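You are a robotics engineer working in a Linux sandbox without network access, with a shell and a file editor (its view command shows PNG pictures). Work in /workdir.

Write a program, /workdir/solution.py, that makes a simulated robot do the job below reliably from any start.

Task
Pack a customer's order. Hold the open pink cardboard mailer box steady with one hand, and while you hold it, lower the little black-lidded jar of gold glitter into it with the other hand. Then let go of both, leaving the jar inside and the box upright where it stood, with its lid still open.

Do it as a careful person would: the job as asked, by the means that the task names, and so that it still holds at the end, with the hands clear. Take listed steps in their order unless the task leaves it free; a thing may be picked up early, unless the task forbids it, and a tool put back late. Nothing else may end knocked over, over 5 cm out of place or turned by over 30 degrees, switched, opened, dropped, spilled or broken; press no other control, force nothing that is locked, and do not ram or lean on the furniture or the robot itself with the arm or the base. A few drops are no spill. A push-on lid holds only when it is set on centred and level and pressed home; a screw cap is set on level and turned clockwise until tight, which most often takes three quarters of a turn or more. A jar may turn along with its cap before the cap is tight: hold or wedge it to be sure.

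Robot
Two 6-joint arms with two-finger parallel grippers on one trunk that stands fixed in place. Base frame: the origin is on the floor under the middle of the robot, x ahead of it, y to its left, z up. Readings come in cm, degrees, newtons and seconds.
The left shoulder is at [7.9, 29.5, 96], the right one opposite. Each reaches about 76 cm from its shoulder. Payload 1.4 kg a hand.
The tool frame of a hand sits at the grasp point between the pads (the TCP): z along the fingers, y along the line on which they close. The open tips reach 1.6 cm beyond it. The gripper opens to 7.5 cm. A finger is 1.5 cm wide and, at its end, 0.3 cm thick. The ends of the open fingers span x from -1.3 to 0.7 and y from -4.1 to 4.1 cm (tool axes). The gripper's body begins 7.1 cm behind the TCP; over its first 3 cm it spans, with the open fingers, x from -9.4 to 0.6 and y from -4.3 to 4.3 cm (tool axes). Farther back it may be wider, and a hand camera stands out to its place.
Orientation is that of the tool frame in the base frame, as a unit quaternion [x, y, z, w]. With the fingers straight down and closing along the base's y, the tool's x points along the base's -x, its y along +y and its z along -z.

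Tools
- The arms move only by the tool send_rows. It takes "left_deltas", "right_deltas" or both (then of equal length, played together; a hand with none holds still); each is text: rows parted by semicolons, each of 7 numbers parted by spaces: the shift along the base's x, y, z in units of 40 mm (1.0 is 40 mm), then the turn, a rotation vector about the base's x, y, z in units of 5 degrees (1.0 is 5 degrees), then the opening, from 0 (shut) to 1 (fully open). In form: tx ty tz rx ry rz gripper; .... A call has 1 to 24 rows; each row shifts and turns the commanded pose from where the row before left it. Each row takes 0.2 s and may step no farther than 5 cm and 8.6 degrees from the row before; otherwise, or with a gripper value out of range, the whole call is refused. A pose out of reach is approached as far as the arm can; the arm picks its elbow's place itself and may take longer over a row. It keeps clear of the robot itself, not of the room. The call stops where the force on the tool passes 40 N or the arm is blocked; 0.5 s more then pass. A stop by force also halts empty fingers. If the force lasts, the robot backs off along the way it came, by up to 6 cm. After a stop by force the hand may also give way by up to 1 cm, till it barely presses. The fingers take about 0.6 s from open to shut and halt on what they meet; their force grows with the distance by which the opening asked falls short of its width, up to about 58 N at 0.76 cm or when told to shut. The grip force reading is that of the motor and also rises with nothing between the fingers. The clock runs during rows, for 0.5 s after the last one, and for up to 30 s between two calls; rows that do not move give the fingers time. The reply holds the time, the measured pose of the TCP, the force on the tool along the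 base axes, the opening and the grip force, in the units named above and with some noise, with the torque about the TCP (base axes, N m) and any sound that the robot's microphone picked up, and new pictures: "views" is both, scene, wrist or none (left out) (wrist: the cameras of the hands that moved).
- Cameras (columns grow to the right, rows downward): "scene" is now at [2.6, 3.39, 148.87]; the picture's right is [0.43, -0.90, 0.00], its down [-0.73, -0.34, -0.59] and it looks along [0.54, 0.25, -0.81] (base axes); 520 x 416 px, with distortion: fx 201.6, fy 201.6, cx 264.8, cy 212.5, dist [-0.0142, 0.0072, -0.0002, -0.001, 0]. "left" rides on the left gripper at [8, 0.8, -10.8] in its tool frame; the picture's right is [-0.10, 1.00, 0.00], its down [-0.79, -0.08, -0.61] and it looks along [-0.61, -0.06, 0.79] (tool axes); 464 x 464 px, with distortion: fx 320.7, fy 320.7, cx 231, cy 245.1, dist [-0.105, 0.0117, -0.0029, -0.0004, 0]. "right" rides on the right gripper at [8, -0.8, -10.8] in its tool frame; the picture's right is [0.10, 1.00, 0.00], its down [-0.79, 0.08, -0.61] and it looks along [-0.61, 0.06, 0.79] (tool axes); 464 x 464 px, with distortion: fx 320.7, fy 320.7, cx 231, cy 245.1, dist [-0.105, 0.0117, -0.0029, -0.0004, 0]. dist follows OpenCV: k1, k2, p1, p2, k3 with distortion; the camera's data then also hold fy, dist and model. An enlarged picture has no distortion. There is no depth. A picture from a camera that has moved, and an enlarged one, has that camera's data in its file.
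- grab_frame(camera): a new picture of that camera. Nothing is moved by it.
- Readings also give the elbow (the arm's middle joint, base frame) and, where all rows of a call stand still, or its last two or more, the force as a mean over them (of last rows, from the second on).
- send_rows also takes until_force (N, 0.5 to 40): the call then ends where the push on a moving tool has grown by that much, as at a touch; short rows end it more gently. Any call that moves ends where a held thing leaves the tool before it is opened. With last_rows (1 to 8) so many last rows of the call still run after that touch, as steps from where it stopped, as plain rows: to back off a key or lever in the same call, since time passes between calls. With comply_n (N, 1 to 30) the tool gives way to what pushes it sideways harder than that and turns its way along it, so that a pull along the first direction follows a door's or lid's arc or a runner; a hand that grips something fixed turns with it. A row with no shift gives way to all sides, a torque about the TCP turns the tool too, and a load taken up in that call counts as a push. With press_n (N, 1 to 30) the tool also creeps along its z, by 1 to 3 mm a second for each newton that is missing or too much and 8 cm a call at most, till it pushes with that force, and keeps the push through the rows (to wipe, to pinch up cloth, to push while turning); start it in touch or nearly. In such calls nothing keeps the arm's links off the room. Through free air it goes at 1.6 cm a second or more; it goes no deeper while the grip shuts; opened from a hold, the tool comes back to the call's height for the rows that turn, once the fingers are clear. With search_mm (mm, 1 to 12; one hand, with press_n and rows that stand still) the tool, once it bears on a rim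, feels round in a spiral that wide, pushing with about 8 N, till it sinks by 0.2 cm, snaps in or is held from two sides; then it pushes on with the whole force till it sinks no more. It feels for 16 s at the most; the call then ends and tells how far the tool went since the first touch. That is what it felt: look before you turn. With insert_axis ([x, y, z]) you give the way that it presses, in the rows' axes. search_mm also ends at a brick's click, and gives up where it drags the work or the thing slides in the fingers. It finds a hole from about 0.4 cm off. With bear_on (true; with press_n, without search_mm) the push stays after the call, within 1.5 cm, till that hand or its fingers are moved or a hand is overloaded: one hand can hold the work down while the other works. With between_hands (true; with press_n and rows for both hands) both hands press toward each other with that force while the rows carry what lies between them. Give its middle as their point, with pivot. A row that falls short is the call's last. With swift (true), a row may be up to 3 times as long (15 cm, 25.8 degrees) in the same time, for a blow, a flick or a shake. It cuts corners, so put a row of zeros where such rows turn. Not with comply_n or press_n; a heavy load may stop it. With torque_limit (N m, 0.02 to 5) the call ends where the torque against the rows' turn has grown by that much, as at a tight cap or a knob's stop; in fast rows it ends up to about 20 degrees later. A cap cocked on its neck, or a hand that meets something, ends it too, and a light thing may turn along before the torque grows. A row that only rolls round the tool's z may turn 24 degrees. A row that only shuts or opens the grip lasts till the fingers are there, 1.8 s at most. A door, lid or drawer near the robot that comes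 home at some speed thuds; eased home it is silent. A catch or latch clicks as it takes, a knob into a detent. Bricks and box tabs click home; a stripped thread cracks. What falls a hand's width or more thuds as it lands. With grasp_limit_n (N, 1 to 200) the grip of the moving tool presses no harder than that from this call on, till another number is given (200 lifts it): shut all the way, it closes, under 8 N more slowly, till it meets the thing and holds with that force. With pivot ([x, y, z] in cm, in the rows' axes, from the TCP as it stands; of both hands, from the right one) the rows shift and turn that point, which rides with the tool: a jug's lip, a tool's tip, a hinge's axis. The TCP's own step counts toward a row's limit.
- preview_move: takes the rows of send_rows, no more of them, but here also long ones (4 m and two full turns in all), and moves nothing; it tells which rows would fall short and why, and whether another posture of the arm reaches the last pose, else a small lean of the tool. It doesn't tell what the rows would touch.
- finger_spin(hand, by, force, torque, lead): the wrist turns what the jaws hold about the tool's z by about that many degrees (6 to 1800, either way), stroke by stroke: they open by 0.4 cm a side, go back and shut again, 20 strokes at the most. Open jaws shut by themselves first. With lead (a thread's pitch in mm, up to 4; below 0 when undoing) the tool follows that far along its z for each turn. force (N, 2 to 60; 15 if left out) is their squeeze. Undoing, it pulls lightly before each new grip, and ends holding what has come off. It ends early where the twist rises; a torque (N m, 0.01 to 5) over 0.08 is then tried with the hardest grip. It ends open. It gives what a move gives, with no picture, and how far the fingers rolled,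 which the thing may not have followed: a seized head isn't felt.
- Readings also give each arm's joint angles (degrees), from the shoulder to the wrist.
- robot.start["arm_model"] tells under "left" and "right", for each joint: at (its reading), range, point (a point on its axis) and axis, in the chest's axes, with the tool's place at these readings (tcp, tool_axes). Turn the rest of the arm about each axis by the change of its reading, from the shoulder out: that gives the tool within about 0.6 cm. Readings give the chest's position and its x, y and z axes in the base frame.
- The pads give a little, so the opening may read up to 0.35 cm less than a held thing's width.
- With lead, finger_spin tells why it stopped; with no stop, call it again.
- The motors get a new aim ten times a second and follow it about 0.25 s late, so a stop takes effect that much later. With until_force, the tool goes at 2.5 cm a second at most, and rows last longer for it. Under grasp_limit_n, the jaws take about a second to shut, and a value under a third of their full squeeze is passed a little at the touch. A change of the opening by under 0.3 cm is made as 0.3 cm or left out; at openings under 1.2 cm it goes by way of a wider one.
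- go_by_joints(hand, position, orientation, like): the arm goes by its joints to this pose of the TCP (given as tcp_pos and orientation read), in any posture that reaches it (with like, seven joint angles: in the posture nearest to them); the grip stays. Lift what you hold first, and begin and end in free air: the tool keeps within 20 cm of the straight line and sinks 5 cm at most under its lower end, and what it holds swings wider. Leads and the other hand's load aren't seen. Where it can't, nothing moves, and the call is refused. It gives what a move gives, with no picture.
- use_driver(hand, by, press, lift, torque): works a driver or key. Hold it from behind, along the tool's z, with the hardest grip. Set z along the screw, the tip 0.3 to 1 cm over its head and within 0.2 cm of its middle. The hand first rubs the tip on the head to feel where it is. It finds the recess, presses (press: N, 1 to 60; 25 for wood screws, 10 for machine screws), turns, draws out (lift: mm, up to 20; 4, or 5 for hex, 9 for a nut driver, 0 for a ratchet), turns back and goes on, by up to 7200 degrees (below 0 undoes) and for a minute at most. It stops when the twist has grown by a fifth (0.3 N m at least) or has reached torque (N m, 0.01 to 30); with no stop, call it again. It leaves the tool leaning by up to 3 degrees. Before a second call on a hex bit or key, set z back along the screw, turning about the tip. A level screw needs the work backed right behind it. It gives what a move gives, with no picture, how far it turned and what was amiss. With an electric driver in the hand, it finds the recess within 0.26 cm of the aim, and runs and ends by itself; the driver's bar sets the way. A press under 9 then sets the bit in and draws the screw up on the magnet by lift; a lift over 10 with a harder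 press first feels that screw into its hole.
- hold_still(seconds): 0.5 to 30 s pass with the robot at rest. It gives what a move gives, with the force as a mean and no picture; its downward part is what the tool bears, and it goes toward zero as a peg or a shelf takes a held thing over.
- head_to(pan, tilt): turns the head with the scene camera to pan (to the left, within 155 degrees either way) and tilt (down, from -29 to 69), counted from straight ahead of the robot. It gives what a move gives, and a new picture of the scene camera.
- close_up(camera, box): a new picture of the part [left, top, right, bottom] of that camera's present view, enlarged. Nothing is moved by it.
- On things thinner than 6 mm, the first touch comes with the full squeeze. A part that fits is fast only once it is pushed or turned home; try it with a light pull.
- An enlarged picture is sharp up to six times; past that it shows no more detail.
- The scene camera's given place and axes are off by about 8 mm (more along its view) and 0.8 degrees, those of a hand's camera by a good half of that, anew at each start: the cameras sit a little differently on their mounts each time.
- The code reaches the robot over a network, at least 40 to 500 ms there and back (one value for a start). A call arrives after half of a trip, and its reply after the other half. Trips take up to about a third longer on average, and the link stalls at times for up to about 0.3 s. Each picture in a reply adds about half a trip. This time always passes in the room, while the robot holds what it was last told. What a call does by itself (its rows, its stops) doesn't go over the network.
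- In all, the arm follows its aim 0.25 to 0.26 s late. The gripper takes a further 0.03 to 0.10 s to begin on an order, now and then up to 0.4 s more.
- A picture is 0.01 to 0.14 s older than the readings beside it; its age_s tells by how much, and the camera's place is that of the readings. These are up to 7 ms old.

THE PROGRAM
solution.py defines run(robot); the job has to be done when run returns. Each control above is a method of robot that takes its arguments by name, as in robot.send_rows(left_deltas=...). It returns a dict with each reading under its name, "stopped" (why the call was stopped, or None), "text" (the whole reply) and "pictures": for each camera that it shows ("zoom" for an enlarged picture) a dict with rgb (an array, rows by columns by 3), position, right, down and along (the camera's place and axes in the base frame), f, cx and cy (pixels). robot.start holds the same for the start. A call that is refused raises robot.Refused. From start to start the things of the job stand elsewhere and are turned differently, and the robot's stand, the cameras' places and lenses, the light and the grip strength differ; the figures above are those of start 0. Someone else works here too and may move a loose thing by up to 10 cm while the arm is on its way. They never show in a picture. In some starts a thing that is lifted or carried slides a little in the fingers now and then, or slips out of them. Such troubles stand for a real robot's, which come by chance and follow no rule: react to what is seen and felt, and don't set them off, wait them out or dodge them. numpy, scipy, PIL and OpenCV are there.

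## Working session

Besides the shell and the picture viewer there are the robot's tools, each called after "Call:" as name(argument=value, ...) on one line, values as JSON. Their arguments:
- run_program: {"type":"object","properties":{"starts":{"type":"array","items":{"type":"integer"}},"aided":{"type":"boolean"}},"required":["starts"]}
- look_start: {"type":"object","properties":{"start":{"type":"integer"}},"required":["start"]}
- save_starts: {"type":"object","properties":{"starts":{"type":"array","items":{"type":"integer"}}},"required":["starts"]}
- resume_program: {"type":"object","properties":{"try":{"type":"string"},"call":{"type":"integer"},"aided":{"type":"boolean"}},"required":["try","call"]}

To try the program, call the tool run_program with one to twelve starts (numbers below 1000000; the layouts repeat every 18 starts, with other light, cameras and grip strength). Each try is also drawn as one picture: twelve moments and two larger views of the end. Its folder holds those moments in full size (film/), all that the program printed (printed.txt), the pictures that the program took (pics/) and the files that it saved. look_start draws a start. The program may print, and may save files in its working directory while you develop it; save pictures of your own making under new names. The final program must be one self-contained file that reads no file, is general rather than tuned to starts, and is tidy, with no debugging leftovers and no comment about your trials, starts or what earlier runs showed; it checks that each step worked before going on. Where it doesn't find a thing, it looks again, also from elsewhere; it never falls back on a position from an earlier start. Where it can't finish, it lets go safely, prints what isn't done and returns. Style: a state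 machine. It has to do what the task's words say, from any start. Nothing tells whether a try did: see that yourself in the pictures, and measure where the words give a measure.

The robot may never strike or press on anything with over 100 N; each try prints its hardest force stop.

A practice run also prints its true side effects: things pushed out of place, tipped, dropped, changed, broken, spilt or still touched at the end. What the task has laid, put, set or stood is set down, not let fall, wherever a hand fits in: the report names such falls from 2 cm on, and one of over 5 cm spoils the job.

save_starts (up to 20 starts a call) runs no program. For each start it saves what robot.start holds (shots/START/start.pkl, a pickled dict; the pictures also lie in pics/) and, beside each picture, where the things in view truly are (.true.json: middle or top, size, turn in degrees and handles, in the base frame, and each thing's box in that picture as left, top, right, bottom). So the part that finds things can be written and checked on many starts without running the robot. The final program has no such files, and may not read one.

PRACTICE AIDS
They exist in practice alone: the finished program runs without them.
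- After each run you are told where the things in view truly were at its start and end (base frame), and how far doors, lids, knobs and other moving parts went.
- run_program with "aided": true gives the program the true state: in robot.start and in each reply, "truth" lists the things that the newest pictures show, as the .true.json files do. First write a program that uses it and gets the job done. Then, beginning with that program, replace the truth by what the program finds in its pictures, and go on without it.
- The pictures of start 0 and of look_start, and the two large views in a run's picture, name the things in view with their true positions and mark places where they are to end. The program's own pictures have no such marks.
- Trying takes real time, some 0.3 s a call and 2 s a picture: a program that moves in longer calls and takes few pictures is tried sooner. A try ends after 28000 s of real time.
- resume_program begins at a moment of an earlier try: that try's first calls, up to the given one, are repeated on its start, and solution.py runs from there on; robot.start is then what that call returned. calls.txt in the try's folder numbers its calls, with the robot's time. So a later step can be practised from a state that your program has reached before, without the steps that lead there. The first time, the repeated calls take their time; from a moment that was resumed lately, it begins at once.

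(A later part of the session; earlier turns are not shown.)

```bash
cd /workdir && cat src/c_vision.py
```

```text
# ---------------------------------------------------------------- vision

def sample(image, pixels):
    return ndimage.map_coordinates(image, [pixels[..., 1], pixels[..., 0]], order=1, mode="nearest")


def along_lines(corners, count):
    """Evenly spread points, and their directions, on the lines between successive corners."""
    a, b = np.asarray(corners[:-1], float), np.asarray(corners[1:], float)
    share = (np.arange(count) + 0.5)[None, :, None] / count
    return (a[:, None] + share * (b - a)[:, None]).reshape(-1, 3), np.repeat(unit(b - a), count, 0)


def normals_in(view, points, directions):
    """Pixels of points on edges, and the edges' normals in the picture."""
    pixels = view.project(points)
    return pixels, unit(view.project(points + 0.05 * directions) - pixels)[:, ::-1] * [1, -1]


class Colours:
    """Colour maps of a view that depend little on the light."""

    def __init__(self, view):
        logs = np.log(cv2.GaussianBlur(view.rgb.astype(np.float32), (0, 0), 0.8) + 8)
        self.light = logs.mean(2)
        self.warmth = logs[..., 0] - logs[..., 2]
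        self.pinkness = logs[..., 0] + logs[..., 2] - 2 * logs[..., 1]
        pink = (self.pinkness > 0.25) & (self.warmth > -0.05) & (self.warmth < 0.6)
        self.pink = cv2.morphologyEx(pink.astype(np.uint8), cv2.MORPH_OPEN, np.ones((2, 2), np.uint8)) > 0
        # Dark grey may be a hand in front of the box, so only the rest tells where the box is not.
        bright = self.light > np.percentile(self.light, 90) - 0.4
        self.not_box = (self.pinkness < 0.16) & ((self.warmth > 0.25) | bright)

    def disregard(self, view, centres, radii):
        """Takes what these spheres cover as telling nothing about where the box ends."""
        covered = np.zeros(self.light.shape, np.uint8)
        for centre, radius in zip(view.pose.local(centres), radii):
            if centre[2] > radius + 1 and np.abs(centre[:2]).max() < 1.3 * centre[2]:
                cv2.circle(covered, tuple(int(value) for value in view.pixels(centre)),
                           int(view.f[0] * radius / centre[2]), 1, -1)
        self.not_box &= covered == 0


def camera_offset(view, opening):
    """How far a hand camera sits from its given place, found from the outline of the fingers.
    The view's pose is in the tool frame. Returns the offset and the outline's contrast."""
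    light = Colours(view).light
    points, outward = [], []
    for side in (-1, 1):
        corners = np.array([*FINGER_PAD[:4], [0.7, 0.27, 1.6], [0.75, 0.68, -1.2], [0.7, 1.5, -3.2]])
        p, directions = along_lines((corners + [0, opening / 2, 0]) * [1, side, 1], 6)
        points.append(p)
        outward.append(side * normals_in(view, p, directions)[1])
    points, outward = np.vstack(points), np.vstack(outward)
    best, contrast = np.zeros(3), 0.0
    for reach, count, probe in ((2.0, 21, 4.0), (0.3, 11, 2.0), (0.09, 7, 1.2)):
        steps = np.linspace(-reach, reach, count)
        offsets = best + np.stack(np.meshgrid(steps / 2, steps / 2, steps), -1).reshape(-1, 3) @ view.pose.R.T
        pixels = view.project(points[None] - offsets[:, None])
        rise = sample(light, pixels + probe * outward) - sample(light, pixels - probe * outward)
        score = np.tanh(rise / 0.4).mean(1)
        best, contrast = offsets[score.argmax()], score.max()
    return best, contrast


def nudged(pose, step, pivot):
    """The pose shifted by step[:3] and turned about the pivot by step[3:6]."""
    R = turn(step[3:6])
    return Pose(pivot + R @ (pose.p - pivot) + step[:3], R @ pose.R)


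def box_silhouette(view, pose, lid_angle=LID_OPEN):
    mask = np.zeros(view.rgb.shape[:2], np.uint8)
    plates = box_plates(lid_angle)
    share = np.arange(6)[None, None, :, None] / 6
    rims = (plates[:, :, None] + share * (np.roll(plates, -1, 1) - plates)[:, :, None]).reshape(len(plates), -1, 3)
    for rim in np.round(view.project(pose.apply(rims)) * 8).astype(np.int32):
        cv2.fillPoly(mask, [rim], 1, shift=3)
    return cv2.morphologyEx(mask, cv2.MORPH_CLOSE, np.ones((3, 3), np.uint8))


def box_overlap(colours, silhouette):
    """How well a silhouette agrees with the pink in a picture, from 0 to 1."""
    inside = silhouette > 0
    labels, _ = ndimage.label(colours.pink)
    touched = np.isin(labels, np.unique(labels[inside & colours.pink]))
    shared = np.count_nonzero(inside & colours.pink)
    return shared / (np.count_nonzero(touched) + np.count_nonzero(inside & colours.not_box) + 30.0)


def box_edge_points(lid_angle):
    edges = [along_lines(np.vstack([plate, plate[:1]]), count)
             for plate, count in zip(box_plates(lid_angle), (20, 20, 20, 20, 1, 20, 8, 3))]
    return np.vstack([e[0] for e in edges]), np.vstack([e[1] for e in edges])


def match_box_outline(view, colours, pose, lid_angle, reach):
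    """Pairs the model's outline with the nearest borders of pink within `reach` pixels."""
    points, directions = box_edge_points(lid_angle)
    pixels, normals = normals_in(view, pose.apply(points), directions @ pose.R.T)
    mask = box_silhouette(view, pose, lid_angle).astype(np.float32)
    drop = sample(mask, pixels - 1.8 * normals) - sample(mask, pixels + 1.8 * normals)
    index = np.flatnonzero((np.abs(drop) > 0.9) & view.inside(pixels, 5)
                           & (view.pose.local(pose.apply(points))[:, 2] > 3))
    pixels, normals = pixels[index], normals[index] * np.sign(drop[index])[:, None]
    steps = np.arange(-reach - 4, reach + 4.1, 0.5)
    lines = pixels[:, None] + steps[None, :, None] * normals[:, None]
    pinkness, clear = sample(colours.pinkness, lines), sample(colours.not_box.astype(np.float32), lines)
    here, beyond, middle = pinkness[:, 8:-8], pinkness[:, 9:-7], (pinkness[:, :-16] + pinkness[:, 16:]) / 2
    border = ((pinkness[:, :-16] > 0.24) & (clear[:, 16:] > 0.5) & (here >= middle) & (beyond < middle)
              & view.inside(lines[:, 16:]))
    offsets = np.where(border, steps[8:-8] + 0.5 * (here - middle) / np.maximum(here - beyond, 1e-4), np.inf)
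    offsets = offsets[np.arange(len(index)), np.abs(offsets).argmin(1)] if len(index) else np.zeros(0)
    found = np.isfinite(offsets)
    return index[found], pixels[found] + offsets[found, None] * normals[found], normals[found]


def robust_step(misses, state, spread, scale):
    """One Gauss-Newton step on pixel misses, drawn toward a zero state with the given spread.
    Returns the new state and its covariance."""
    miss = misses(state)
    slopes = np.stack([(misses(state + 0.01 * e) - miss) / 0.01 for e in np.eye(len(state))], 1)
    weight = 1 / (scale ** 2 + miss ** 2) / 4
    information = slopes.T @ (slopes * weight[:, None]) + np.diag(1 / spread ** 2)
    step = np.linalg.solve(information, slopes.T @ (weight * miss) + state / spread ** 2)
    return state - step, np.linalg.inv(information)


class BoxFit:
    """The box's pose in a view, from a guess. `spread` is how far the guess may be off:
    shifts (3), turns about the pivot (3) and the lid's angle."""

    def __init__(self, view, colours, guess, lid_angle, pivot, spread, start=None):
        spread = np.asarray(spread, float)
        state = np.zeros(7) if start is None else np.asarray(start, float)
        for reach in (60, 45, 32, 22, 15, 10, 7, 5, 4, 3):
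            index, targets, normals = match_box_outline(view, colours, nudged(guess, state, pivot),
                                                        lid_angle + state[6], reach)
            points = box_edge_points(lid_angle)[0][index]
            swing = box_edge_points(lid_angle + 1.0)[0][index] - points

            def misses(s):
                seen = view.project(nudged(guess, s, pivot).apply(points + s[6] * swing))
                return np.sum((seen - targets) * normals, 1)

            for _ in range(3):
                state, covariance = robust_step(misses, state, spread, reach / 5)
        self.pose, self.lid_angle = nudged(guess, state, pivot), lid_angle + state[6]
        self.edges = int(np.sum(np.abs(misses(state)) < 1.5))
        self.doubt = float(np.sqrt(np.trace(covariance[:3, :3])))
        self.overlap = box_overlap(colours, box_silhouette(view, self.pose, self.lid_angle))
        self.good = self.overlap > 0.82 and self.edges >= 16 and self.edges > 0.6 * len(index)


def pink_places(view, table):
    """Places on the table with a patch of pink of about the box's size, best first."""
    count, _, stats, centres = cv2.connectedComponentsWithStats(Colours(view).pink.astype(np.uint8))
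    places = []
    for stat, centre in zip(stats[1:], centres[1:]):
        place = view.on_level(centre, table + 4)
        area = stat[cv2.CC_STAT_AREA] * (view.pose.local(place)[2] / view.f[0]) ** 2
        if 50 < area < 600 and np.linalg.norm(place[:2]) < 90:
            places.append((abs(np.log(area / 250)), place))
    return [place for _, place in sorted(places, key=lambda entry: entry[0])]


def find_box(view, place):
    """Fits the box, turned any way, to the pink patch near a place in an enlarged scene view."""
    colours = Colours(view)
    labels, count = ndimage.label(colours.pink)
    if not count:
        return None
    rows, columns = np.nonzero(labels == 1 + np.bincount(labels.ravel())[1:].argmax())
    middle, table = np.array([columns.mean(), rows.mean()]), place[2] - 4
    guesses = []
    for yaw in range(-180, 180, 10):
        pose = Pose([*place[:2], table], turn([0, 0, yaw]))
        for _ in range(2):
            m = cv2.moments(box_silhouette(view, pose), True)
            drawn = np.array([m["m10"], m["m01"]]) / max(m["m00"], 1)
            pose = pose.shifted(view.on_level(middle, place[2]) - view.on_level(drawn, place[2]))
        mask = box_silhouette(view, pose) > 0
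        guesses.append((np.sum(mask & colours.pink) / np.sum(mask | colours.pink), pose))
    guesses.sort(key=lambda entry: -entry[0])
    fits = [BoxFit(view, colours, pose, LID_OPEN, pose.p, [3, 3, 2, 0.6, 0.6, 15, 2]) for _, pose in guesses[:5]]
    return max(fits, key=lambda fit: fit.overlap)


def cap_places(view, centre, reach, table):
    """Places on the table, near a centre, that look like a small dark round cap; best first."""
    light = Colours(view).light
    steps = np.arange(-reach, reach + 0.01, 0.5)
    grid = np.stack(np.meshgrid(centre[0] + steps, centre[1] + steps, [table + JAR_HEIGHT], indexing="ij"), -1)[:, :, 0]
    toward = unit((view.pose.p - grid) * [1, 1, 0])
    across = np.cross(UP, toward)

    def ring(radius, angles, drop=0.0):
        return np.stack([sample(light, view.project(
            grid + radius * (np.cos(a) * toward + np.sin(a) * across) - drop * UP)) for a in np.radians(angles)])

    cap = np.sort(np.concatenate([ring(0, [0]), ring(1.5, range(0, 360, 45))]), 0)[-2]
    around = np.concatenate([ring(2.9, range(90, 271, 30)), ring(JAR_RADIUS, (-40, 0, 40), 2.6)])
    score = np.where(view.inside(view.project(grid), 4), np.sort(around, 0)[2:5].mean(0) - cap, 0)
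    peaks = (score == ndimage.maximum_filter(score, 9)) & (score > 0.35)
    order = np.argsort(-score[peaks])
    return list(grid[peaks][order] - JAR_HEIGHT * UP)


class JarFit:
    """The foot of the upright jar in a view, from the outline of its black cap."""

    def __init__(self, view, guess, height_spread):
        colours = Colours(view)
        spread, state = np.array([2.0, 2.0, height_spread]), np.zeros(3)
        toward = unit((view.pose.p - guess) * [1, 1, 0])
        across = np.cross(UP, toward)
        distance = np.linalg.norm((view.pose.p - guess)[:2])
        size = JAR_RADIUS * view.f[0] / np.linalg.norm(view.pose.p - guess)
        graze = np.arccos(min(JAR_RADIUS / max(distance, 1e-3), 1.0))
        angles = np.linspace(graze, 2 * np.pi - graze, 25)[:, None]
        rim = CAP_RADIUS * (np.cos(angles) * toward + np.sin(angles) * across) + JAR_HEIGHT * UP
        points, directions = along_lines(np.vstack([rim[:1] - 0.6 * UP, rim, rim[-1:] - 0.6 * UP]), 2)
        for share in (0.45, 0.3, 0.15, 0.08):
            pixels, normals = normals_in(view, guess + state + points, directions)
            middle = view.project(guess + state + (JAR_HEIGHT - 0.4) * UP)
            normals *= np.sign(np.sum(normals * (pixels - middle), 1))[:, None]
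            reach = max(share * size, 2.5)
            steps = np.arange(-reach - 1.5, reach + 1.6, 0.25)
            level = np.exp(sample(colours.light, pixels[:, None] + steps[None, :, None] * normals[:, None]))
            rise = (level[:, 12:] - level[:, :-12]) / level.min(1, keepdims=True)
            found = rise.max(1) > 0.3
            targets = pixels + steps[6:-6][rise.argmax(1), None] * normals

            def misses(s):
                return np.sum((view.project(guess + s + points) - targets) * normals, 1)[found]

            for _ in range(3):
                state, covariance = robust_step(misses, state, spread, reach / 5)
        self.foot = guess + state
        self.share = float(np.sum(np.abs(misses(state)) < 1.2)) / len(points)
        self.doubt = float(np.sqrt(np.trace(covariance)))
        a, h = (g.reshape(-1, 1) for g in np.meshgrid(np.radians(np.arange(-70, 71, 5)), np.arange(0.3, 2.6, 0.1)))
        body = view.project(self.foot + JAR_RADIUS * (np.cos(a) * toward + np.sin(a) * across) + h * UP)
        top = view.project(self.foot + 0.6 * (rim - JAR_HEIGHT * UP) + JAR_HEIGHT * UP)
        self.darkness = float(np.percentile(sample(colours.light, body), 85) - np.median(sample(colours.light, top)))
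        self.gold = float(np.percentile(sample(colours.warmth, body), 95) - np.median(sample(colours.warmth, top)))
        self.capped = self.share > 0.55 and self.darkness > 0.25
        self.good = self.capped and self.darkness > 0.4 and self.gold > 0.15
```

```bash
cd /workdir && cat src/d_plan.py src/e_robot.py
```

```text
# ---------------------------------------------------------------- planning
# A stance is (x, y, z, heading, lean) of a tool; arrays of stances are checked all at once.

HOLD_HEIGHT, HOLD_OPENING, HOLD_HOVER = 3.5, 5.6, 4.0
GRIP_HEIGHT, RELEASE_OPENING, CARRY_LIFT = 2.3, 5.3, 5.6
LEANS, HEADINGS = np.arange(-30, 56, 5), np.arange(-180, 180, 10)
TRUNK_RADIUS = 13.0
LEAST_GAP, WORST_COST = 0.15, 3.0

Plan = namedtuple("Plan", "cost hold pick place")


def stance_pose(stance):
    return Pose(stance[:3], tool_axes(stance[3], stance[4]))


def stance_of(pose):
    y, z = pose.R[:, 1], pose.R[:, 2]
    heading = np.arctan2(-y[0], y[1])
    lean = np.arctan2(z[0] * np.cos(heading) + z[1] * np.sin(heading), -z[2])
    return np.array([*pose.p, *np.degrees([heading, lean])])


def withdrawn(stances, up, back=0.0):
    """Stances moved upward, and backward along the fingers."""
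    stances = np.array(stances, float)
    stances[..., :3] += up * UP - back * tool_axes(stances[..., 3], stances[..., 4])[..., 2]
    return stances


def combinations(*values):
    return np.stack(np.meshgrid(*values, indexing="ij"), -1).reshape(-1, len(values)).astype(float)


def risk(gap):
    return np.exp(-np.maximum(gap, -20.0) / 0.6)


class Body(namedtuple("Body", "centres as_read radii margin")):
    """Spheres round an arm for each of several stances: where they truly are, and where the
    robot reads them. It is by the latter that the robot keeps its arms apart."""

    def part(self, index, stride=1):
        return Body(self.centres[index, ::stride], self.as_read[index, ::stride], self.radii[::stride], self.margin[index])

    def room_to(self, other):
        """The room to the other arm, which counts for less than that to a thing at rest."""
        gap = np.inf
        for mine, theirs in ((self.centres, other.centres[0]), (self.as_read, other.as_read[0])):
            a, b = (mine - theirs[0]).reshape(-1, 3), theirs - theirs[0]
            distance = np.sqrt(np.maximum((a * a).sum(1)[:, None] + (b * b).sum(1) - 2 * a @ b.T, 0))
            gap = np.minimum(gap, ((distance - other.radii).min(1).reshape(mine.shape[:2]) - self.radii).min(1))
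        return (gap - 0.4) / 1.5


class Limb:
    """An arm with its hand, how far the hand truly is from where it is read, and the stances
    that have failed it."""

    def __init__(self, arm):
        self.arm, self.shift, self.twist, self.failed = arm, np.zeros(3), np.eye(3), []

    def reach(self, stances):
        return self.arm.solve(stances[:, :3] - self.shift, tool_axes(stances[:, 3], stances[:, 4]) @ self.twist.T)

    def body(self, stances, opening, with_jar=False):
        stances = np.atleast_2d(stances)
        p, R = stances[:, None, :3], tool_axes(stances[:, 3], stances[:, 4])
        joints, margin = self.reach(stances)
        shoulder, elbow, pitch_joint, wrist = (joints + self.shift).transpose(1, 0, 2)
        motor = np.cross(unit(wrist - pitch_joint), np.cross(UP, unit((wrist - shoulder) * [1, 1, 0])))
        links = [wrist + 4.5 * motor, pitch_joint + 2 * motor]
        links += [pitch_joint + share * (elbow - pitch_joint) for share in (0.15, 0.35, 0.55, 0.75)]
        hand, jar = hand_spheres(opening), jar_spheres()[:None if with_jar else 0]
        rest = np.concatenate([np.stack(links, 1), p + jar[:, :3] - GRIP_HEIGHT * UP], 1)
        true, as_read = (np.concatenate([p + hand[:, :3] @ axes.transpose(0, 2, 1), rest], 1) for axes in (R, R @ self.twist.T))
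        padding = np.minimum(0.025 * np.linalg.norm(hand[:, :3], axis=1), 0.4)
        radii = np.concatenate([hand[:, 3] + padding, LINK_RADII, jar[:, 3]])
        return Body(np.float32(true), np.float32(as_read - self.shift), np.float32(radii), margin)

    def distrust(self, stances):
        """An added cost for stances like those that have failed."""
        cost = np.zeros(len(stances))
        for failed in self.failed:
            cost += 0.7 * np.exp(-np.sum((wrap(stances - failed) / [2.5, 2.5, 2.5, 20, 12]) ** 2, 1))
        return cost


class World:
    """Where the box and the jar's foot are."""

    def __init__(self, box, lid_angle, jar):
        self.box, self.lid_angle, self.jar = box, lid_angle, jar

    @property
    def table(self):
        return self.box.p[2]

    def gap_to_box(self, body):
        least = np.inf
        for plate in np.float32(self.box.apply(np.delete(box_plates(self.lid_angle), FLOOR_PLATE, 0))):
            sides = plate[[1, 3]] - plate[0]
            axes = np.float32(unit([*sides, np.cross(*sides)]))
            half = np.float32([*np.linalg.norm(sides, axis=1) / 2, 0.1])
            beyond = np.maximum(np.abs((body.centres - plate.mean(0)) @ axes.T) - half, 0)
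            least = np.minimum(least, np.einsum("knj,knj->kn", beyond, beyond))
        return (np.sqrt(least) - body.radii).min(1)

    def gap_to_jar(self, body):
        offset = body.centres - self.jar
        return (np.hypot(np.maximum(np.hypot(offset[..., 0], offset[..., 1]) - JAR_RADIUS, 0),
                         np.maximum(offset[..., 2] - JAR_HEIGHT, 0)) - body.radii).min(1)

    def gap(self, body, other=None, mind_jar=True):
        """The room (cm) that each stance of a body has to things, to the robot and to its joint limits."""
        bulky = body.radii > 1.2
        gaps = [self.gap_to_box(body), body.margin / 3,
                (body.centres[:, bulky, 2] - body.radii[bulky]).min(1) - self.table,
                (np.hypot(body.centres[..., 0], body.centres[..., 1]) - body.radii).min(1) - TRUNK_RADIUS]
        if mind_jar:
            gaps.append(self.gap_to_jar(body))
        if other is not None:
            gaps.append(body.room_to(other))
        return np.min(gaps, 0)

    def inside_box(self, foot):
        x, y, z = self.box.local(foot)
        return abs(x) < BOX_DEPTH - 1.2 and abs(y) < BOX_WIDTH - 1.2 and z < 1.5


def ranked(world, limb, stances, extra, opening, approach, other=None, mind_jar=False, with_jar=False):
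    """Those stances that are free all along their approach (pairs of up and back), and their
    costs; cheapest first."""
    gap = limb.reach(stances)[1] / 3
    for up, back in approach:
        free = gap > LEAST_GAP
        stances, extra = stances[free], extra[free]
        body = limb.body(withdrawn(stances, up, back), opening, with_jar)
        gap = np.minimum(gap[free], world.gap(body, other, mind_jar))
    cost = np.where(gap > LEAST_GAP, risk(gap) + extra + 0.02 * (stances[:, 4] / 40) ** 2 + limb.distrust(stances), np.inf)
    order = np.argsort(cost)[:np.isfinite(cost).sum()]
    return stances[order], cost[order]


def corner_spots(sides, axes):
    """Where in the box's frame a tool with these axes pinches a front corner without shifting it:
    the inner finger wedges between the two walls and the outer one meets the corner's edge."""
    mirror, corner = np.column_stack([np.ones(len(sides)), sides]), np.array([BOX_DEPTH, BOX_WIDTH])
    pad = along_lines(FINGER_PAD, 12)[0] @ axes.transpose(0, 2, 1)
    sunk = pad[..., 2:] + HOLD_HEIGHT < BOX_RIM
    inner = corner - BOX_WALL - np.where(sunk, pad[..., :2] * mirror[:, None], -np.inf).max(1)
    closing = axes[:, :2, 1] * mirror
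    return (inner + closing * np.sum((corner - inner) * closing, 1, keepdims=True) / 2) * mirror


def box_holds(world, limb):
    """Ways to pinch the box: by the front wall, by a side wall or across a front corner."""
    depth, width = BOX_DEPTH - BOX_WALL / 2, BOX_WIDTH - BOX_WALL / 2
    front = combinations([depth], np.linspace(-6, 6, 11), [HOLD_HEIGHT], [-90, 90], LEANS)
    flanks = combinations(np.linspace(-3.6, 3.6, 9), [-width, width], [HOLD_HEIGHT], [0, 180], LEANS)
    side, skew, flip, lean = combinations([-1, 1], [-15, -8, 0, 8, 15], [0, 180], LEANS).T
    heading = skew + flip - 45 * side
    corners = np.column_stack([corner_spots(side, tool_axes(heading, lean)), np.full(len(side), HOLD_HEIGHT), heading, lean])
    stances = np.vstack([front, flanks, corners])
    stances[:, :3], stances[:, 3] = world.box.apply(stances[:, :3]), wrap(stances[:, 3] + world.box.yaw)
    extra = np.r_[np.zeros(len(front) + len(flanks)), 0.15 + 0.15 * (skew / 15) ** 2]
    return ranked(world, limb, stances, extra, HOLD_OPENING, [(0, 0), (2, 0), (HOLD_HOVER, 0), (HOLD_HOVER, 4)], mind_jar=True)


def jar_picks(world, limb, other):
    stances = combinations(*(world.jar + GRIP_HEIGHT * UP)[:, None], HEADINGS, LEANS)
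    return ranked(world, limb, stances, np.zeros(len(stances)), FULL_OPENING,
                  [(0, 0), (CARRY_LIFT, 0), (CARRY_LIFT, 4)], other)


def jar_places(world, limb, lean_costs):
    """Ways to set the jar down in the box, with a lean that it can also be picked with."""
    along = np.array([1.4, 2.6, 3.3, 4.0, 4.6])
    stances = combinations([-2, -1, 0, 1, 2], [*-along, 0, *along], [BOX_FLOOR + GRIP_HEIGHT], HEADINGS, list(lean_costs))
    stances[:, :3] = world.box.apply(stances[:, :3])
    extra = np.array([lean_costs[lean] for lean in stances[:, 4]])
    return ranked(world, limb, stances, extra, RELEASE_OPENING, [(0, 0), (CARRY_LIFT / 2, 0), (CARRY_LIFT, 0)], with_jar=True)


def plan_job(world, holder, packer, hold=None, bound=WORST_COST):
    """The hold, pick and place that leave the most room, or None. A given hold is kept."""
    holds, hold_costs = box_holds(world, holder) if hold is None else ([hold], [0.0])
    picks, pick_costs = jar_picks(world, packer, None if hold is None else holder.body(hold, 1.0))
    if not len(holds) or not len(picks):
        return None
    lean_costs = {lean: pick_costs[picks[:, 4] == lean].min() for lean in np.unique(picks[:, 4])}
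    places, place_costs = jar_places(world, packer, lean_costs)
    low, high = (packer.body(withdrawn(places, up), RELEASE_OPENING, True) for up in (0, CARRY_LIFT + 0.5))
    picking = packer.body(picks, FULL_OPENING)
    best = None
    for hold, hold_cost in zip(holds, hold_costs):
        held = holder.body(hold, 1.0)
        index = np.flatnonzero(hold_cost + place_costs < bound)
        room = np.full(len(index), np.inf)
        for body, stride in ((low, 12), (low, 3), (low, 1), (high, 1)):
            room = np.minimum(room, body.part(index, stride).room_to(held))
            cost = hold_cost + place_costs[index] + risk(room)
            hopeful = (cost < bound) & (room > 0)
            index, room, cost = index[hopeful], room[hopeful], cost[hopeful]
        if len(index):
            place = places[index[cost.argmin()]]
            same = np.flatnonzero(picks[:, 4] == place[4])
            total = (cost.min() + pick_costs[same] - lean_costs[place[4]] + risk(picking.part(same).room_to(held))
                     + 0.02 * np.abs(wrap(picks[same, 3] - place[3])) / 90)
            if total.min() < bound:
                best = Plan(total.min(), hold, picks[same[total.argmin()]], place)
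                bound = best.cost
    return best


def plan_route(world, limb, start, goal, opening, other, with_jar=False):
    """Stances that lead from start to goal with room to spare, and the least gap on the way.
    With the jar in hand, the lean stays as it is and the way stays low."""
    random = np.random.default_rng(0)
    weights = np.array([1, 1, 1, 0.2, 0.2])
    share = np.linspace(0, 1, 9)[1:, None]

    def judge(corners):
        steps = np.diff(corners, axis=1)
        stances = (corners[:, :-1, None] + share * steps[:, :, None]).reshape(-1, 5)
        gap = world.gap(limb.body(stances, opening, with_jar), other, not with_jar).reshape(len(corners), 3, -1)
        length = np.linalg.norm(steps * weights, axis=2)
        height = stances[:, 2].reshape(gap.shape)
        unease = 0.3 * np.abs(height - goal[2]) if with_jar else np.exp((world.table + 8 - height) / 4)
        cost = ((1 + unease + 10 * np.exp(-np.maximum(gap, -30) / 1.2)).mean(2) * length).sum(1)
        return cost + 100 * risk(gap.min((1, 2))), gap.min((1, 2)), stances.reshape(len(corners), -1, 5)

    ends = [np.r_[goal[:3], start[3] + wrap(goal[3] - start[3]) + extra, goal[4]] for extra in (0, -360, 360)]
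    corners = np.array([np.linspace(start, end, 4) for end in ends])
    cost, gap, routes = judge(corners)
    for spread in (8, 12, 6, 3, 8, 2):
        if gap[cost.argmin()] > (1.4 if with_jar else 2.5):
            break
        noise = random.normal(size=(48, 4, 5)) + random.normal(size=(48, 1, 5))
        noise *= 0.7 * spread * np.array([0, 1, 1, 0])[:, None] * ([1, 1, 0.2, 3, 0] if with_jar else [1, 1, 0.6, 3, 2])
        noise[0] = 0
        corners = corners[cost.argmin()] + noise
        cost, gap, routes = judge(corners)
    return routes[cost.argmin()], gap[cost.argmin()]


def viewpoint(world, limb, stance, target, opening, other):
    """A roomy stance behind and above another, from which the hand's camera sees a target well."""
    offsets = combinations([4, 7, 10, 13], [3, 6, 9, 12], [-20, -10, 0, 8], [-15, 0, 15])
    stances = np.array([withdrawn(stance + [0, 0, 0, swing, tilt], up, back) for up, back, tilt, swing in offsets])
    seen = np.einsum("ki,kij->kj", target - stances[:, :3], tool_axes(stances[:, 3], stances[:, 4])) - CAMERA_IN_TOOL
    off_best = np.degrees(np.arctan2(-seen[:, 0], seen[:, 2])) - 21
    cost = (off_best / 10) ** 2 + np.abs(offsets - [6, 9, 0, 0]) @ [0.04, 0.04, 0.015, 0.02]
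    return stances[np.argmin(cost - np.minimum(world.gap(limb.body(stances, opening), other), 3.5))]


# ---------------------------------------------------------------- robot

FAST, STEADY, SLOW = 3.0, 1.6, 0.8      # cm a row
TURN_PER_CM = 2.4                       # degrees that count as one cm of a row
ROWS_A_CALL = 24


class Trouble(Exception):
    """A step did not work."""


class Rig:
    """The robot with its latest readings."""

    def __init__(self, robot):
        self.robot, self.reading = robot, robot.start
        self.left, self.right = Hand(self, "left"), Hand(self, "right")

    def send(self, rows, **options):
        """Plays rows, given by hand, and tells whether they ran to their end."""
        for first in range(0, max(map(len, rows.values())), ROWS_A_CALL):
            deltas = {hand.name + "_deltas": "; ".join(" ".join(f"{value:.4f}" for value in row)
                                                       for row in its_rows[first:first + ROWS_A_CALL])
                      for hand, its_rows in rows.items()}
            self.reading = self.robot.send_rows(**deltas, **options)
            if self.reading["stopped"]:
                return False
        return True

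    def head_view(self, pan, tilt):
        self.reading = self.robot.head_to(pan=pan, tilt=tilt)
        return View(self.reading["pictures"]["scene"])

    def enlarged(self, view, place, reach):
        """An enlarged scene view of what lies within reach (cm) of a place."""
        half = np.minimum(reach * view.f[0] / view.pose.local(place)[2] * np.array([1.25, 1.0]), view.size / 2)
        middle = np.clip(view.project(place), half, view.size - half)
        box = [int(value) for value in (*(middle - half), *(middle + half))]
        return View(self.robot.close_up(camera="scene", box=box)["pictures"]["zoom"])


class Hand(Limb):
    """A hand that moves to true poses, and learns from its camera where it truly is."""

    def __init__(self, rig, name):
        start = rig.robot.start
        super().__init__(Arm(start["arm_model"][name], chest_of(start)))
        self.rig, self.name, self.opening = rig, name, start[name + "_grip_width"]
        self.mount = tool_of(start, name).inverse() @ View(start["pictures"][name]).pose
        self.camera_shift, self.camera_contrast = np.zeros(3), 0.0

    def corrected(self, read):
        return Pose(read.p + self.shift, read.R @ self.twist)

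    @property
    def pose(self):
        return self.corrected(tool_of(self.rig.reading, self.name))

    @property
    def stance(self):
        return stance_of(self.pose)

    @property
    def width(self):
        return self.rig.reading[self.name + "_grip_width"]

    def present_body(self):
        return self.body(self.stance, self.width)

    @contextmanager
    def trying(self, stance):
        """Notes the stance as one that failed, should there be trouble."""
        try:
            yield
        except Trouble:
            self.failed.append(stance)
            raise

    def rows_through(self, poses, pace):
        """Evenly paced rows from the present pose through the given ones."""
        poses = [self.pose, *poses]
        gaps = np.array([a.gap(b) for a, b in zip(poses, poses[1:])])
        marks = np.r_[0, np.cumsum(np.maximum(gaps[:, 0], gaps[:, 1] / TURN_PER_CM) + 1e-6)]
        stops = np.interp(np.linspace(0, marks[-1], int(marks[-1] / pace) + 2), marks, np.arange(len(poses)))
        legs = np.minimum(stops.astype(int), len(poses) - 2)
        path = [poses[leg].toward(poses[leg + 1], stop - leg) for leg, stop in zip(legs, stops)]
        return [[*(b.p - a.p) / 4, *turn_of(b.R @ a.R.T) / 5, self.still()[6]]
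                for a, b in zip(path, path[1:])]

    def still(self):
        return [0, 0, 0, 0, 0, 0, min(self.opening / FULL_OPENING, 1.0)]

    def follow(self, stances, pace):
        """Moves through the stances and comes to rest."""
        poses = [stance_pose(stance) for stance in stances]
        if not self.rig.send({self: self.rows_through(poses, pace) + [self.still()] * 2}):
            raise Trouble(f"the {self.name} hand was stopped: {self.rig.reading['stopped']}")
        distance, angle = self.pose.gap(poses[-1])
        if distance > 3.5 or angle > 10.0:
            raise Trouble(f"the {self.name} hand fell short by {distance:.1f} cm")

    def settle(self, stance, across=0.25, height=0.3):
        """Takes out what the soft joints leave of the way to a stance. Returns the distance left."""
        for _ in range(3):
            miss, angle = stance[:3] - self.pose.p, self.pose.gap(stance_pose(stance))[1]
            if np.linalg.norm(miss[:2]) < across and abs(miss[2]) < height and angle < 1.5:
                break
            self.follow([stance], SLOW)
        return np.linalg.norm(stance[:3] - self.pose.p)

    def sink_to_touch(self, lowest):
        """Sinks in small steps until the hand no longer follows them; tells whether that came about."""
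        while self.pose.p[2] > lowest:
            before = self.pose.p[2]
            step = [0, 0, -0.3 / 4, *self.still()[3:]]
            if not self.rig.send({self: [step] * 2 + [self.still()]}) or before - self.pose.p[2] < 0.2:
                return True
        return False

    def grip(self, opening, **options):
        self.opening = opening
        self.rig.send({self: [self.still()]}, **options)

    def view(self, picture=None):
        """A picture of the hand's camera, placed as truly as is known."""
        view = View(picture or self.rig.robot.grab_frame(camera=self.name)["pictures"][self.name])
        view.tool = self.corrected(view.pose @ self.mount.inverse())
        if self.width > FULL_OPENING - 0.2:
            view.pose = self.mount
            shift, contrast = camera_offset(view, FULL_OPENING)
            if contrast > max(self.camera_contrast, 0.5):
                self.camera_shift, self.camera_contrast = shift, contrast
        view.pose = view.tool @ self.mount.shifted(self.camera_shift)
        return view

    def learn(self, view, error):
        """Takes in that what the view shows truly lies at `error` times where it seemed."""
        true = error @ view.tool
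        self.shift = self.shift + true.p - view.tool.p
        self.twist = self.twist @ view.tool.R.T @ true.R
```

```bash
cd /workdir && cat src/f_job.py src/z_debug.py
```

```text
# ---------------------------------------------------------------- the job

PARKS = ({"left": (26, 44, 100, 20, 10), "right": (26, -44, 100, -20, 10)},
         {"left": (14, 56, 102, 60, 10), "right": (14, -56, 102, -60, 10)})
HEAD_TURNS = ((0, 55), (-45, 55), (45, 55))
BOX_GRIP_FORCE, JAR_GRIP_FORCE = 10, 25
TROUBLES_ALLOWED = 3


class State(Enum):
    SURVEY = auto()
    PLAN_ALL = auto()
    HOLD_BOX = auto()
    SIGHT_BOX = auto()
    PLAN_PACKING = auto()
    PICK_JAR = auto()
    CARRY_JAR = auto()
    LOWER_JAR = auto()
    RELEASE_JAR = auto()
    RELEASE_BOX = auto()
    CHECK = auto()
    RECOVER = auto()
    GIVE_UP = auto()
    END = auto()


class Job:
    def __init__(self, robot):
        self.rig = Rig(robot)
        self.holder, self.packer = self.rig.left, self.rig.right
        self.world = self.plan = self.picked_at = None
        self.troubles = 0

    def run(self):
        state = State.SURVEY
        while state is not State.END:
            try:
                state = getattr(self, state.name.lower())()
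            except (Trouble, self.rig.robot.Refused) as trouble:
                print(f"{state.name}: {trouble}")
                self.troubles += 1
                if state is State.GIVE_UP:
                    return
                state = State.RECOVER if self.troubles <= TROUBLES_ALLOWED else State.GIVE_UP

    # ------------------------------------------------------------ states

    def survey(self):
        """Finds the box and the jar with the head's camera, with the arms out of the way."""
        first = self.world is None
        for park in PARKS:
            self.park(park)
            box = jar = None
            for pan, tilt in HEAD_TURNS:
                view = self.rig.head_view(pan, tilt)
                box = box or self.box_in_scene(view)
                jar = box and self.jar_in_scene(view, box.pose)
                if jar:
                    self.world = World(Pose(box.pose.p, turn([0, 0, box.pose.yaw])), box.lid_angle, jar.foot)
                    if first:
                        for hand in (self.holder, self.packer):
                            self.locate(hand, hand.view(self.rig.robot.start["pictures"][hand.name]), 1.5, 4.0)
                    return State.PLAN_ALL
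        raise Trouble("the jar is not to be seen" if box else "the box is not to be seen")

    def plan_all(self):
        self.plan = None
        for holder, packer in ((self.rig.left, self.rig.right), (self.rig.right, self.rig.left)):
            plan = plan_job(self.world, holder, packer, bound=self.plan.cost - 0.2 if self.plan else WORST_COST)
            if plan:
                self.plan, self.holder, self.packer = plan, holder, packer
        if not self.plan:
            raise Trouble("there is no room for both hands at the box")
        return State.HOLD_BOX

    def hold_box(self):
        """Comes down on the box's wall, guided by the hand's camera, and pinches it."""
        hand, hold = self.holder, self.plan.hold
        hover = withdrawn(hold, HOLD_HOVER)
        hand.opening = HOLD_OPENING
        self.travel(hand, self.viewpoint(hand, hold, hold[:3]))
        self.sight(hand, 1.5, 4.0)
        with hand.trying(hold):
            hand.follow([hover], STEADY)
            self.sight(hand, 0.6, 1.5)
            hand.settle(hover, height=0.8)
            hand.follow([hold], SLOW)
            self.sight(hand, 0.3, 1.0)
            if hand.settle(hold) > 0.8:
                raise Trouble("the fingers met something on their way down to the box")
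            hand.grip(0, grasp_limit_n=BOX_GRIP_FORCE)
            self.check_hold()
        return State.SIGHT_BOX

    def sight_box(self):
        """Lets the packing hand learn from the box where it truly is."""
        hand = self.packer
        hand.opening = FULL_OPENING
        with hand.trying(self.plan.place):
            self.travel(hand, self.viewpoint(hand, withdrawn(self.plan.place, 2), self.world.box.p + 2 * UP))
            self.sight(hand, 1.5, 4.0)
        return State.PLAN_PACKING

    def plan_packing(self):
        plan = plan_job(self.world, self.holder, self.packer, self.holder.stance)
        if not plan:
            self.holder.failed.append(self.plan.hold)
            raise Trouble("the jar can't be packed with the box held this way")
        self.plan = plan
        return State.PICK_JAR

    def pick_jar(self):
        """Comes down on the jar, guided by the hand's camera, and grips it."""
        hand, pick = self.packer, self.plan.pick.copy()
        hand.opening = FULL_OPENING
        with hand.trying(pick):
            self.travel(hand, self.viewpoint(hand, pick, pick[:3]))
            for _ in range(2):
                self.spot_jar()
                if np.linalg.norm(self.world.jar[:2] - self.plan.pick[:2]) > 2.5:
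                    return State.PLAN_PACKING
                pick[:2] = self.world.jar[:2]
                hand.settle(withdrawn(pick, 4), height=0.8)
            hand.follow([pick], SLOW)
            if hand.settle(pick) > 0.8:
                raise Trouble("the fingers met something on their way down to the jar")
            hand.grip(0, grasp_limit_n=JAR_GRIP_FORCE)
            self.picked_at = hand.stance
            self.check_jar_held()
        hand.view()
        return State.CARRY_JAR

    def carry_jar(self):
        with self.packer.trying(self.plan.place):
            self.carry_to(self.plan.place)
        return State.LOWER_JAR

    def lower_jar(self):
        """Lowers the jar to the box's floor, with the box still held."""
        hand, place = self.packer, self.plan.place
        self.check_hold()
        with hand.trying(place):
            self.sight(hand, 0.6, 1.5)
            hand.settle(withdrawn(place, CARRY_LIFT - BOX_FLOOR), height=0.8)
            hand.follow([withdrawn(place, 2.5)], SLOW)
            self.sight(hand, 0.3, 1.0)
            self.check_jar_held()
            self.set_down(place, BOX_FLOOR)
        return State.RELEASE_JAR

    def release_jar(self):
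        self.world.jar = np.r_[self.packer.pose.p[:2], self.world.table + BOX_FLOOR]
        self.packer.grip(RELEASE_OPENING)
        self.back_off(self.packer)
        self.sight(self.packer, 0.6, 1.5)
        fit = JarFit(self.packer.view(), self.world.jar, 0.5)
        if not (fit.capped and self.world.inside_box(fit.foot)):
            raise Trouble("the jar is not seen standing in the box")
        return State.RELEASE_BOX

    def release_box(self):
        self.holder.grip(HOLD_OPENING)
        self.back_off(self.holder)
        return State.CHECK

    def check(self):
        self.park(PARKS[0])
        view = self.rig.head_view(*HEAD_TURNS[0])
        box = self.box_in_scene(view)
        print("Done.")
        return State.END

    def recover(self):
        """Puts the jar back if it is in hand, lets go of the box and begins again."""
        if self.holds_jar():
            self.carry_to(self.picked_at)
            self.set_down(self.picked_at, 0.0)
        self.let_go()
        return State.SURVEY

    def give_up(self):
        print("Not done: the jar is not packed.")
        if self.holds_jar():
            self.packer.sink_to_touch(self.world.table)
        self.let_go()
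        self.park(PARKS[0])
        return State.END

    # ------------------------------------------------------------ looking

    def box_in_scene(self, view):
        for place in pink_places(view, TABLE_Z)[:3]:
            fit = find_box(self.rig.enlarged(view, place, 17), place)
            if fit and fit.good:
                return fit
        return None

    def jar_in_scene(self, view, box):
        for place in cap_places(view, box.p, 45, box.p[2])[:6]:
            fit = JarFit(self.rig.enlarged(view, place + 2 * UP, 12), place, 0.1)
            if fit.good:
                return fit
        return None

    def fit_box(self, hand, view, shift, angle):
        colours = Colours(view)
        other = self.other(hand).present_body()
        colours.disregard(view, other.centres[0], other.radii + 0.7)
        if hand is self.packer and hand.opening == 0:
            colours.disregard(view, [view.tool.p - 0.8 * UP], [3.3])
        return BoxFit(view, colours, self.world.box, self.world.lid_angle, view.tool.p, [shift] * 3 + [angle] * 3 + [0.5])

    def locate(self, hand, view, shift, angle):
        """Learns where a hand is from its view of the box, if the box is seen within a few times the
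        given shift and angle of where it should be."""
        fit = self.fit_box(hand, view, shift, angle)
        error = self.world.box @ fit.pose.inverse()
        distance, turned = view.tool.gap(error @ view.tool)
        if not fit.good or distance > 1.0 + 1.5 * shift or turned > 3.0 + 1.5 * angle:
            return False
        hand.learn(view, error)
        return True

    def sight(self, hand, shift, angle):
        if not self.locate(hand, hand.view(), shift, angle):
            raise Trouble("the box is not where it was")

    def spot_jar(self):
        """Finds the jar anew with the packing hand's camera."""
        view, level = self.packer.view(), self.world.jar[2]
        for place in [self.world.jar, *cap_places(view, self.world.jar, 14, level)[:4]]:
            fit = JarFit(view, place, 0.5)
            if fit.good:
                self.world.jar = np.r_[fit.foot[:2], level]
                self.packer.shift[2] += level - fit.foot[2]
                return
        raise Trouble("the jar is not where it was")

    def check_hold(self):
        """Sees that the box's wall is between the holding fingers, and where the box now is."""
        view = self.holder.view()
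        fit = self.fit_box(self.holder, view, 0.6, 1.5)
        x, y, z = np.abs(fit.pose.local(view.tool.p))
        if not fit.good or abs(min(BOX_DEPTH - x, BOX_WIDTH - y)) > 1.2 or z > BOX_RIM + 0.4 or self.holder.width > 2.6:
            raise Trouble("the box is not between the fingers")
        self.world.box = Pose([*fit.pose.p[:2], self.world.table], turn([0, 0, fit.pose.yaw]))

    def holds_jar(self):
        return self.packer.opening == 0 and 3.0 < self.packer.width < 4.8

    def check_jar_held(self):
        if not self.holds_jar():
            raise Trouble("the jar is not between the fingers")

    # ------------------------------------------------------------ moving

    def other(self, hand):
        return self.packer if hand is self.holder else self.holder

    def travel(self, hand, goal, with_jar=False):
        route, gap = plan_route(self.world, hand, hand.stance, np.array(goal, float), max(hand.opening, hand.width),
                                self.other(hand).present_body(), with_jar)
        if gap < -0.3:
            raise Trouble(f"the {hand.name} hand has no free way")
        hand.follow(route, STEADY if with_jar else FAST)

    def viewpoint(self, hand, stance, target):
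        return viewpoint(self.world, hand, stance, target, hand.opening, self.other(hand).present_body())

    def carry_to(self, stance):
        """Lifts the jar just clear of the box's rim and takes it to above a stance."""
        hand = self.packer
        height = self.picked_at[2] + CARRY_LIFT
        hand.follow([np.r_[hand.stance[:2], height, hand.stance[3:]]], STEADY)
        self.check_jar_held()
        hand.view()
        self.travel(hand, np.r_[stance[:2], height, stance[3:]], with_jar=True)
        self.check_jar_held()

    def set_down(self, stance, floor):
        """Lowers the jar until it stands on a floor that lies so high above the table."""
        hand, height = self.packer, self.picked_at[2] + floor
        hand.follow([np.r_[stance[:2], height + 0.6, stance[3:]]], SLOW)
        if not hand.sink_to_touch(height - 1.5) or hand.pose.p[2] > height + 2.0:
            raise Trouble("the jar did not come to stand")

    def back_off(self, hand):
        """Draws a hand straight up from the table, and back to where it sees what it has left."""
        stance = hand.stance
        if stance[2] - self.world.table < 10:
            hand.follow([withdrawn(stance, max(self.world.table + 8 - stance[2], 0))], SLOW)
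            self.travel(hand, self.viewpoint(hand, stance, stance[:3]))

    def let_go(self):
        for hand in (self.packer, self.holder):
            if hand.opening == 0:
                hand.grip(max(RELEASE_OPENING, hand.width + 1.2))
            if self.world:
                self.back_off(hand)

    def park(self, park):
        for hand in (self.packer, self.holder):
            goal = np.array(park[hand.name], float)
            if hand.pose.gap(stance_pose(goal))[0] > 3:
                hand.opening = FULL_OPENING
                if self.world:
                    self.travel(hand, goal)
                else:
                    hand.follow([goal], FAST)


def run(robot):
    Job(robot).run()


# ---------------------------------------------------------------- practice-only logging
import pickle as _pickle, time as _time
np.set_printoptions(precision=2, suppress=True, linewidth=220)
_D = dict(truth={}, log=[], state="", job=None, lines=[])
def _say(*a): _D["lines"].append(" ".join(str(x) for x in a))
class _Spy:
    def __init__(s, robot):
        s._r = robot; s.start = robot.start; s.Refused = robot.Refused; s.n = 0; s._take(robot.start)
    def _take(s, r):
        for t in r.get("truth") or []: _D["truth"][t["name"]] = t
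    def __getattr__(s, name):
        f = getattr(s._r, name)
        def g(**k):
            r = f(**k); s._take(r); s.n += 1
            if name == "send_rows":
                h = "left" if "left_deltas" in k else "right"; rows = k[h + "_deltas"].split(";")
                tot = np.array([[float(v) for v in x.split()] for x in rows]).sum(0)
                _say("  #%d %.1fs %s n=%d d=%s r=%s %s -> %s w=%.2f g=%.0f F=%s %s" % (s.n, r["clock"], h[0], len(rows), tot[:3] * 4, (tot[3:6] * 5).round(1),
                     {a: b for a, b in k.items() if "deltas" not in a} or "", np.array(r[h + "_tcp_pos"]), r[h + "_grip_width"], r[h + "_grasp_force"], np.array(r[h + "_wrist_force"]).round(0), r["stopped"] or ""))
                for l in r["text"].split("\n"):
                    if "reach" in l or "sound" in l or "short" in l: _say("     !", l)
            for cam, pic in (r.get("pictures") or {}).items():
                job = _D["job"]
                _D["log"].append(dict(n=s.n, state=_D["state"], cam=cam, pic=pic, truth=dict(_D["truth"]),
                                      r={a: b for a, b in job.rig.reading.items() if a not in ("pictures", "text", "arm_model", "truth")}))
            return r
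        return g
def _wrap(cls, name, after):
    f = getattr(cls, name)
    def g(self, *a, **k):
        r = f(self, *a, **k); after(self, r, *a, **k); return r
    setattr(cls, name, g)
def _tb():
    t = _D["truth"].get("mailer box"); j = _D["truth"].get("glitter jar")
    return "truth box %s %s/%s jar %s/%s" % (t and t["centre"], t and t["yaw"], t and t["tilt"], j and j["centre"], j and j["tilt"])
def _view_after(self, v, *a, **k):
    if not a and not k: _D["log"][-1].update(pose=(v.pose.p, v.pose.R), tool=(v.tool.p, v.tool.R), world=_D["job"].world and (_D["job"].world.box.p, _D["job"].world.box.R, _D["job"].world.jar.copy()))
_wrap(Hand, "view", _view_after)
def _fit_after(self, fit, hand, view, *a):
    e = self.world.box @ fit.pose.inverse(); T = e @ view.tool
    _say("  fit", hand.name[0], fit.good, "ov %.2f ed %d db %.2f" % (fit.overlap, fit.edges, fit.doubt), "d", T.p - view.tool.p, turn_of(e.R).round(1), "bias", hand.shift, turn_of(hand.twist).round(1), "cam", hand.camera_shift, "%.2f" % hand.camera_contrast, "at", self.world.box.local(T.p))
    if _D["log"]: _D["log"][-1]["box"] = (fit.pose.p, fit.pose.R, fit.lid_angle)
_wrap(Job, "fit_box", _fit_after)
def _jar_after(self, r, view, guess, *a):
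    _say("  jar", self.good, self.foot, "from", np.array(guess), "sh %.2f dk %.2f g %.2f db %.2f" % (self.share, self.darkness, self.gold, self.doubt))
    if _D["log"]: _D["log"][-1].setdefault("jars", []).append((self.foot, self.good))
_wrap(JarFit, "__init__", _jar_after)
_wrap(Job, "box_in_scene", lambda s, f, v: _say("  scene box", f and (f.pose.p, round(f.pose.yaw, 1), round(f.lid_angle, 1), round(f.overlap, 2), f.edges)))
_route = plan_route
def plan_route(*a, **k):
    r = _route(*a, **k); _say("  route gap %.1f to" % r[1], r[0][-1]); return r
def _state(name):
    f = getattr(Job, name)
    def g(self):
        _D["state"] = name; _say(name.upper(), "%.0fs" % self.rig.reading["clock"], _tb())
        try: r = f(self)
        except Trouble as t: _say("  TROUBLE", t); raise
        if name.startswith("plan") and self.plan: _say("  plan %.2f" % self.plan.cost, self.holder.name, "hold", self.world.box.local(self.plan.hold[:3]), self.plan.hold[3:], "pick", self.plan.pick, "place", self.world.box.local(self.plan.place[:3]), self.plan.place[3:])
        return r
    setattr(Job, name, g)
for _s in State:
    if _s is not State.END: _state(_s.name.lower())
def run(robot):
    job = _D["job"] = Job(_Spy(robot))
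    try: job.run()
    finally:
        _say("END %.0fs" % job.rig.reading["clock"], _tb())
        open("trace.txt", "w").write("\n".join(_D["lines"]) + "\n"); _pickle.dump(_D["log"], open("log.pkl", "wb"))
```

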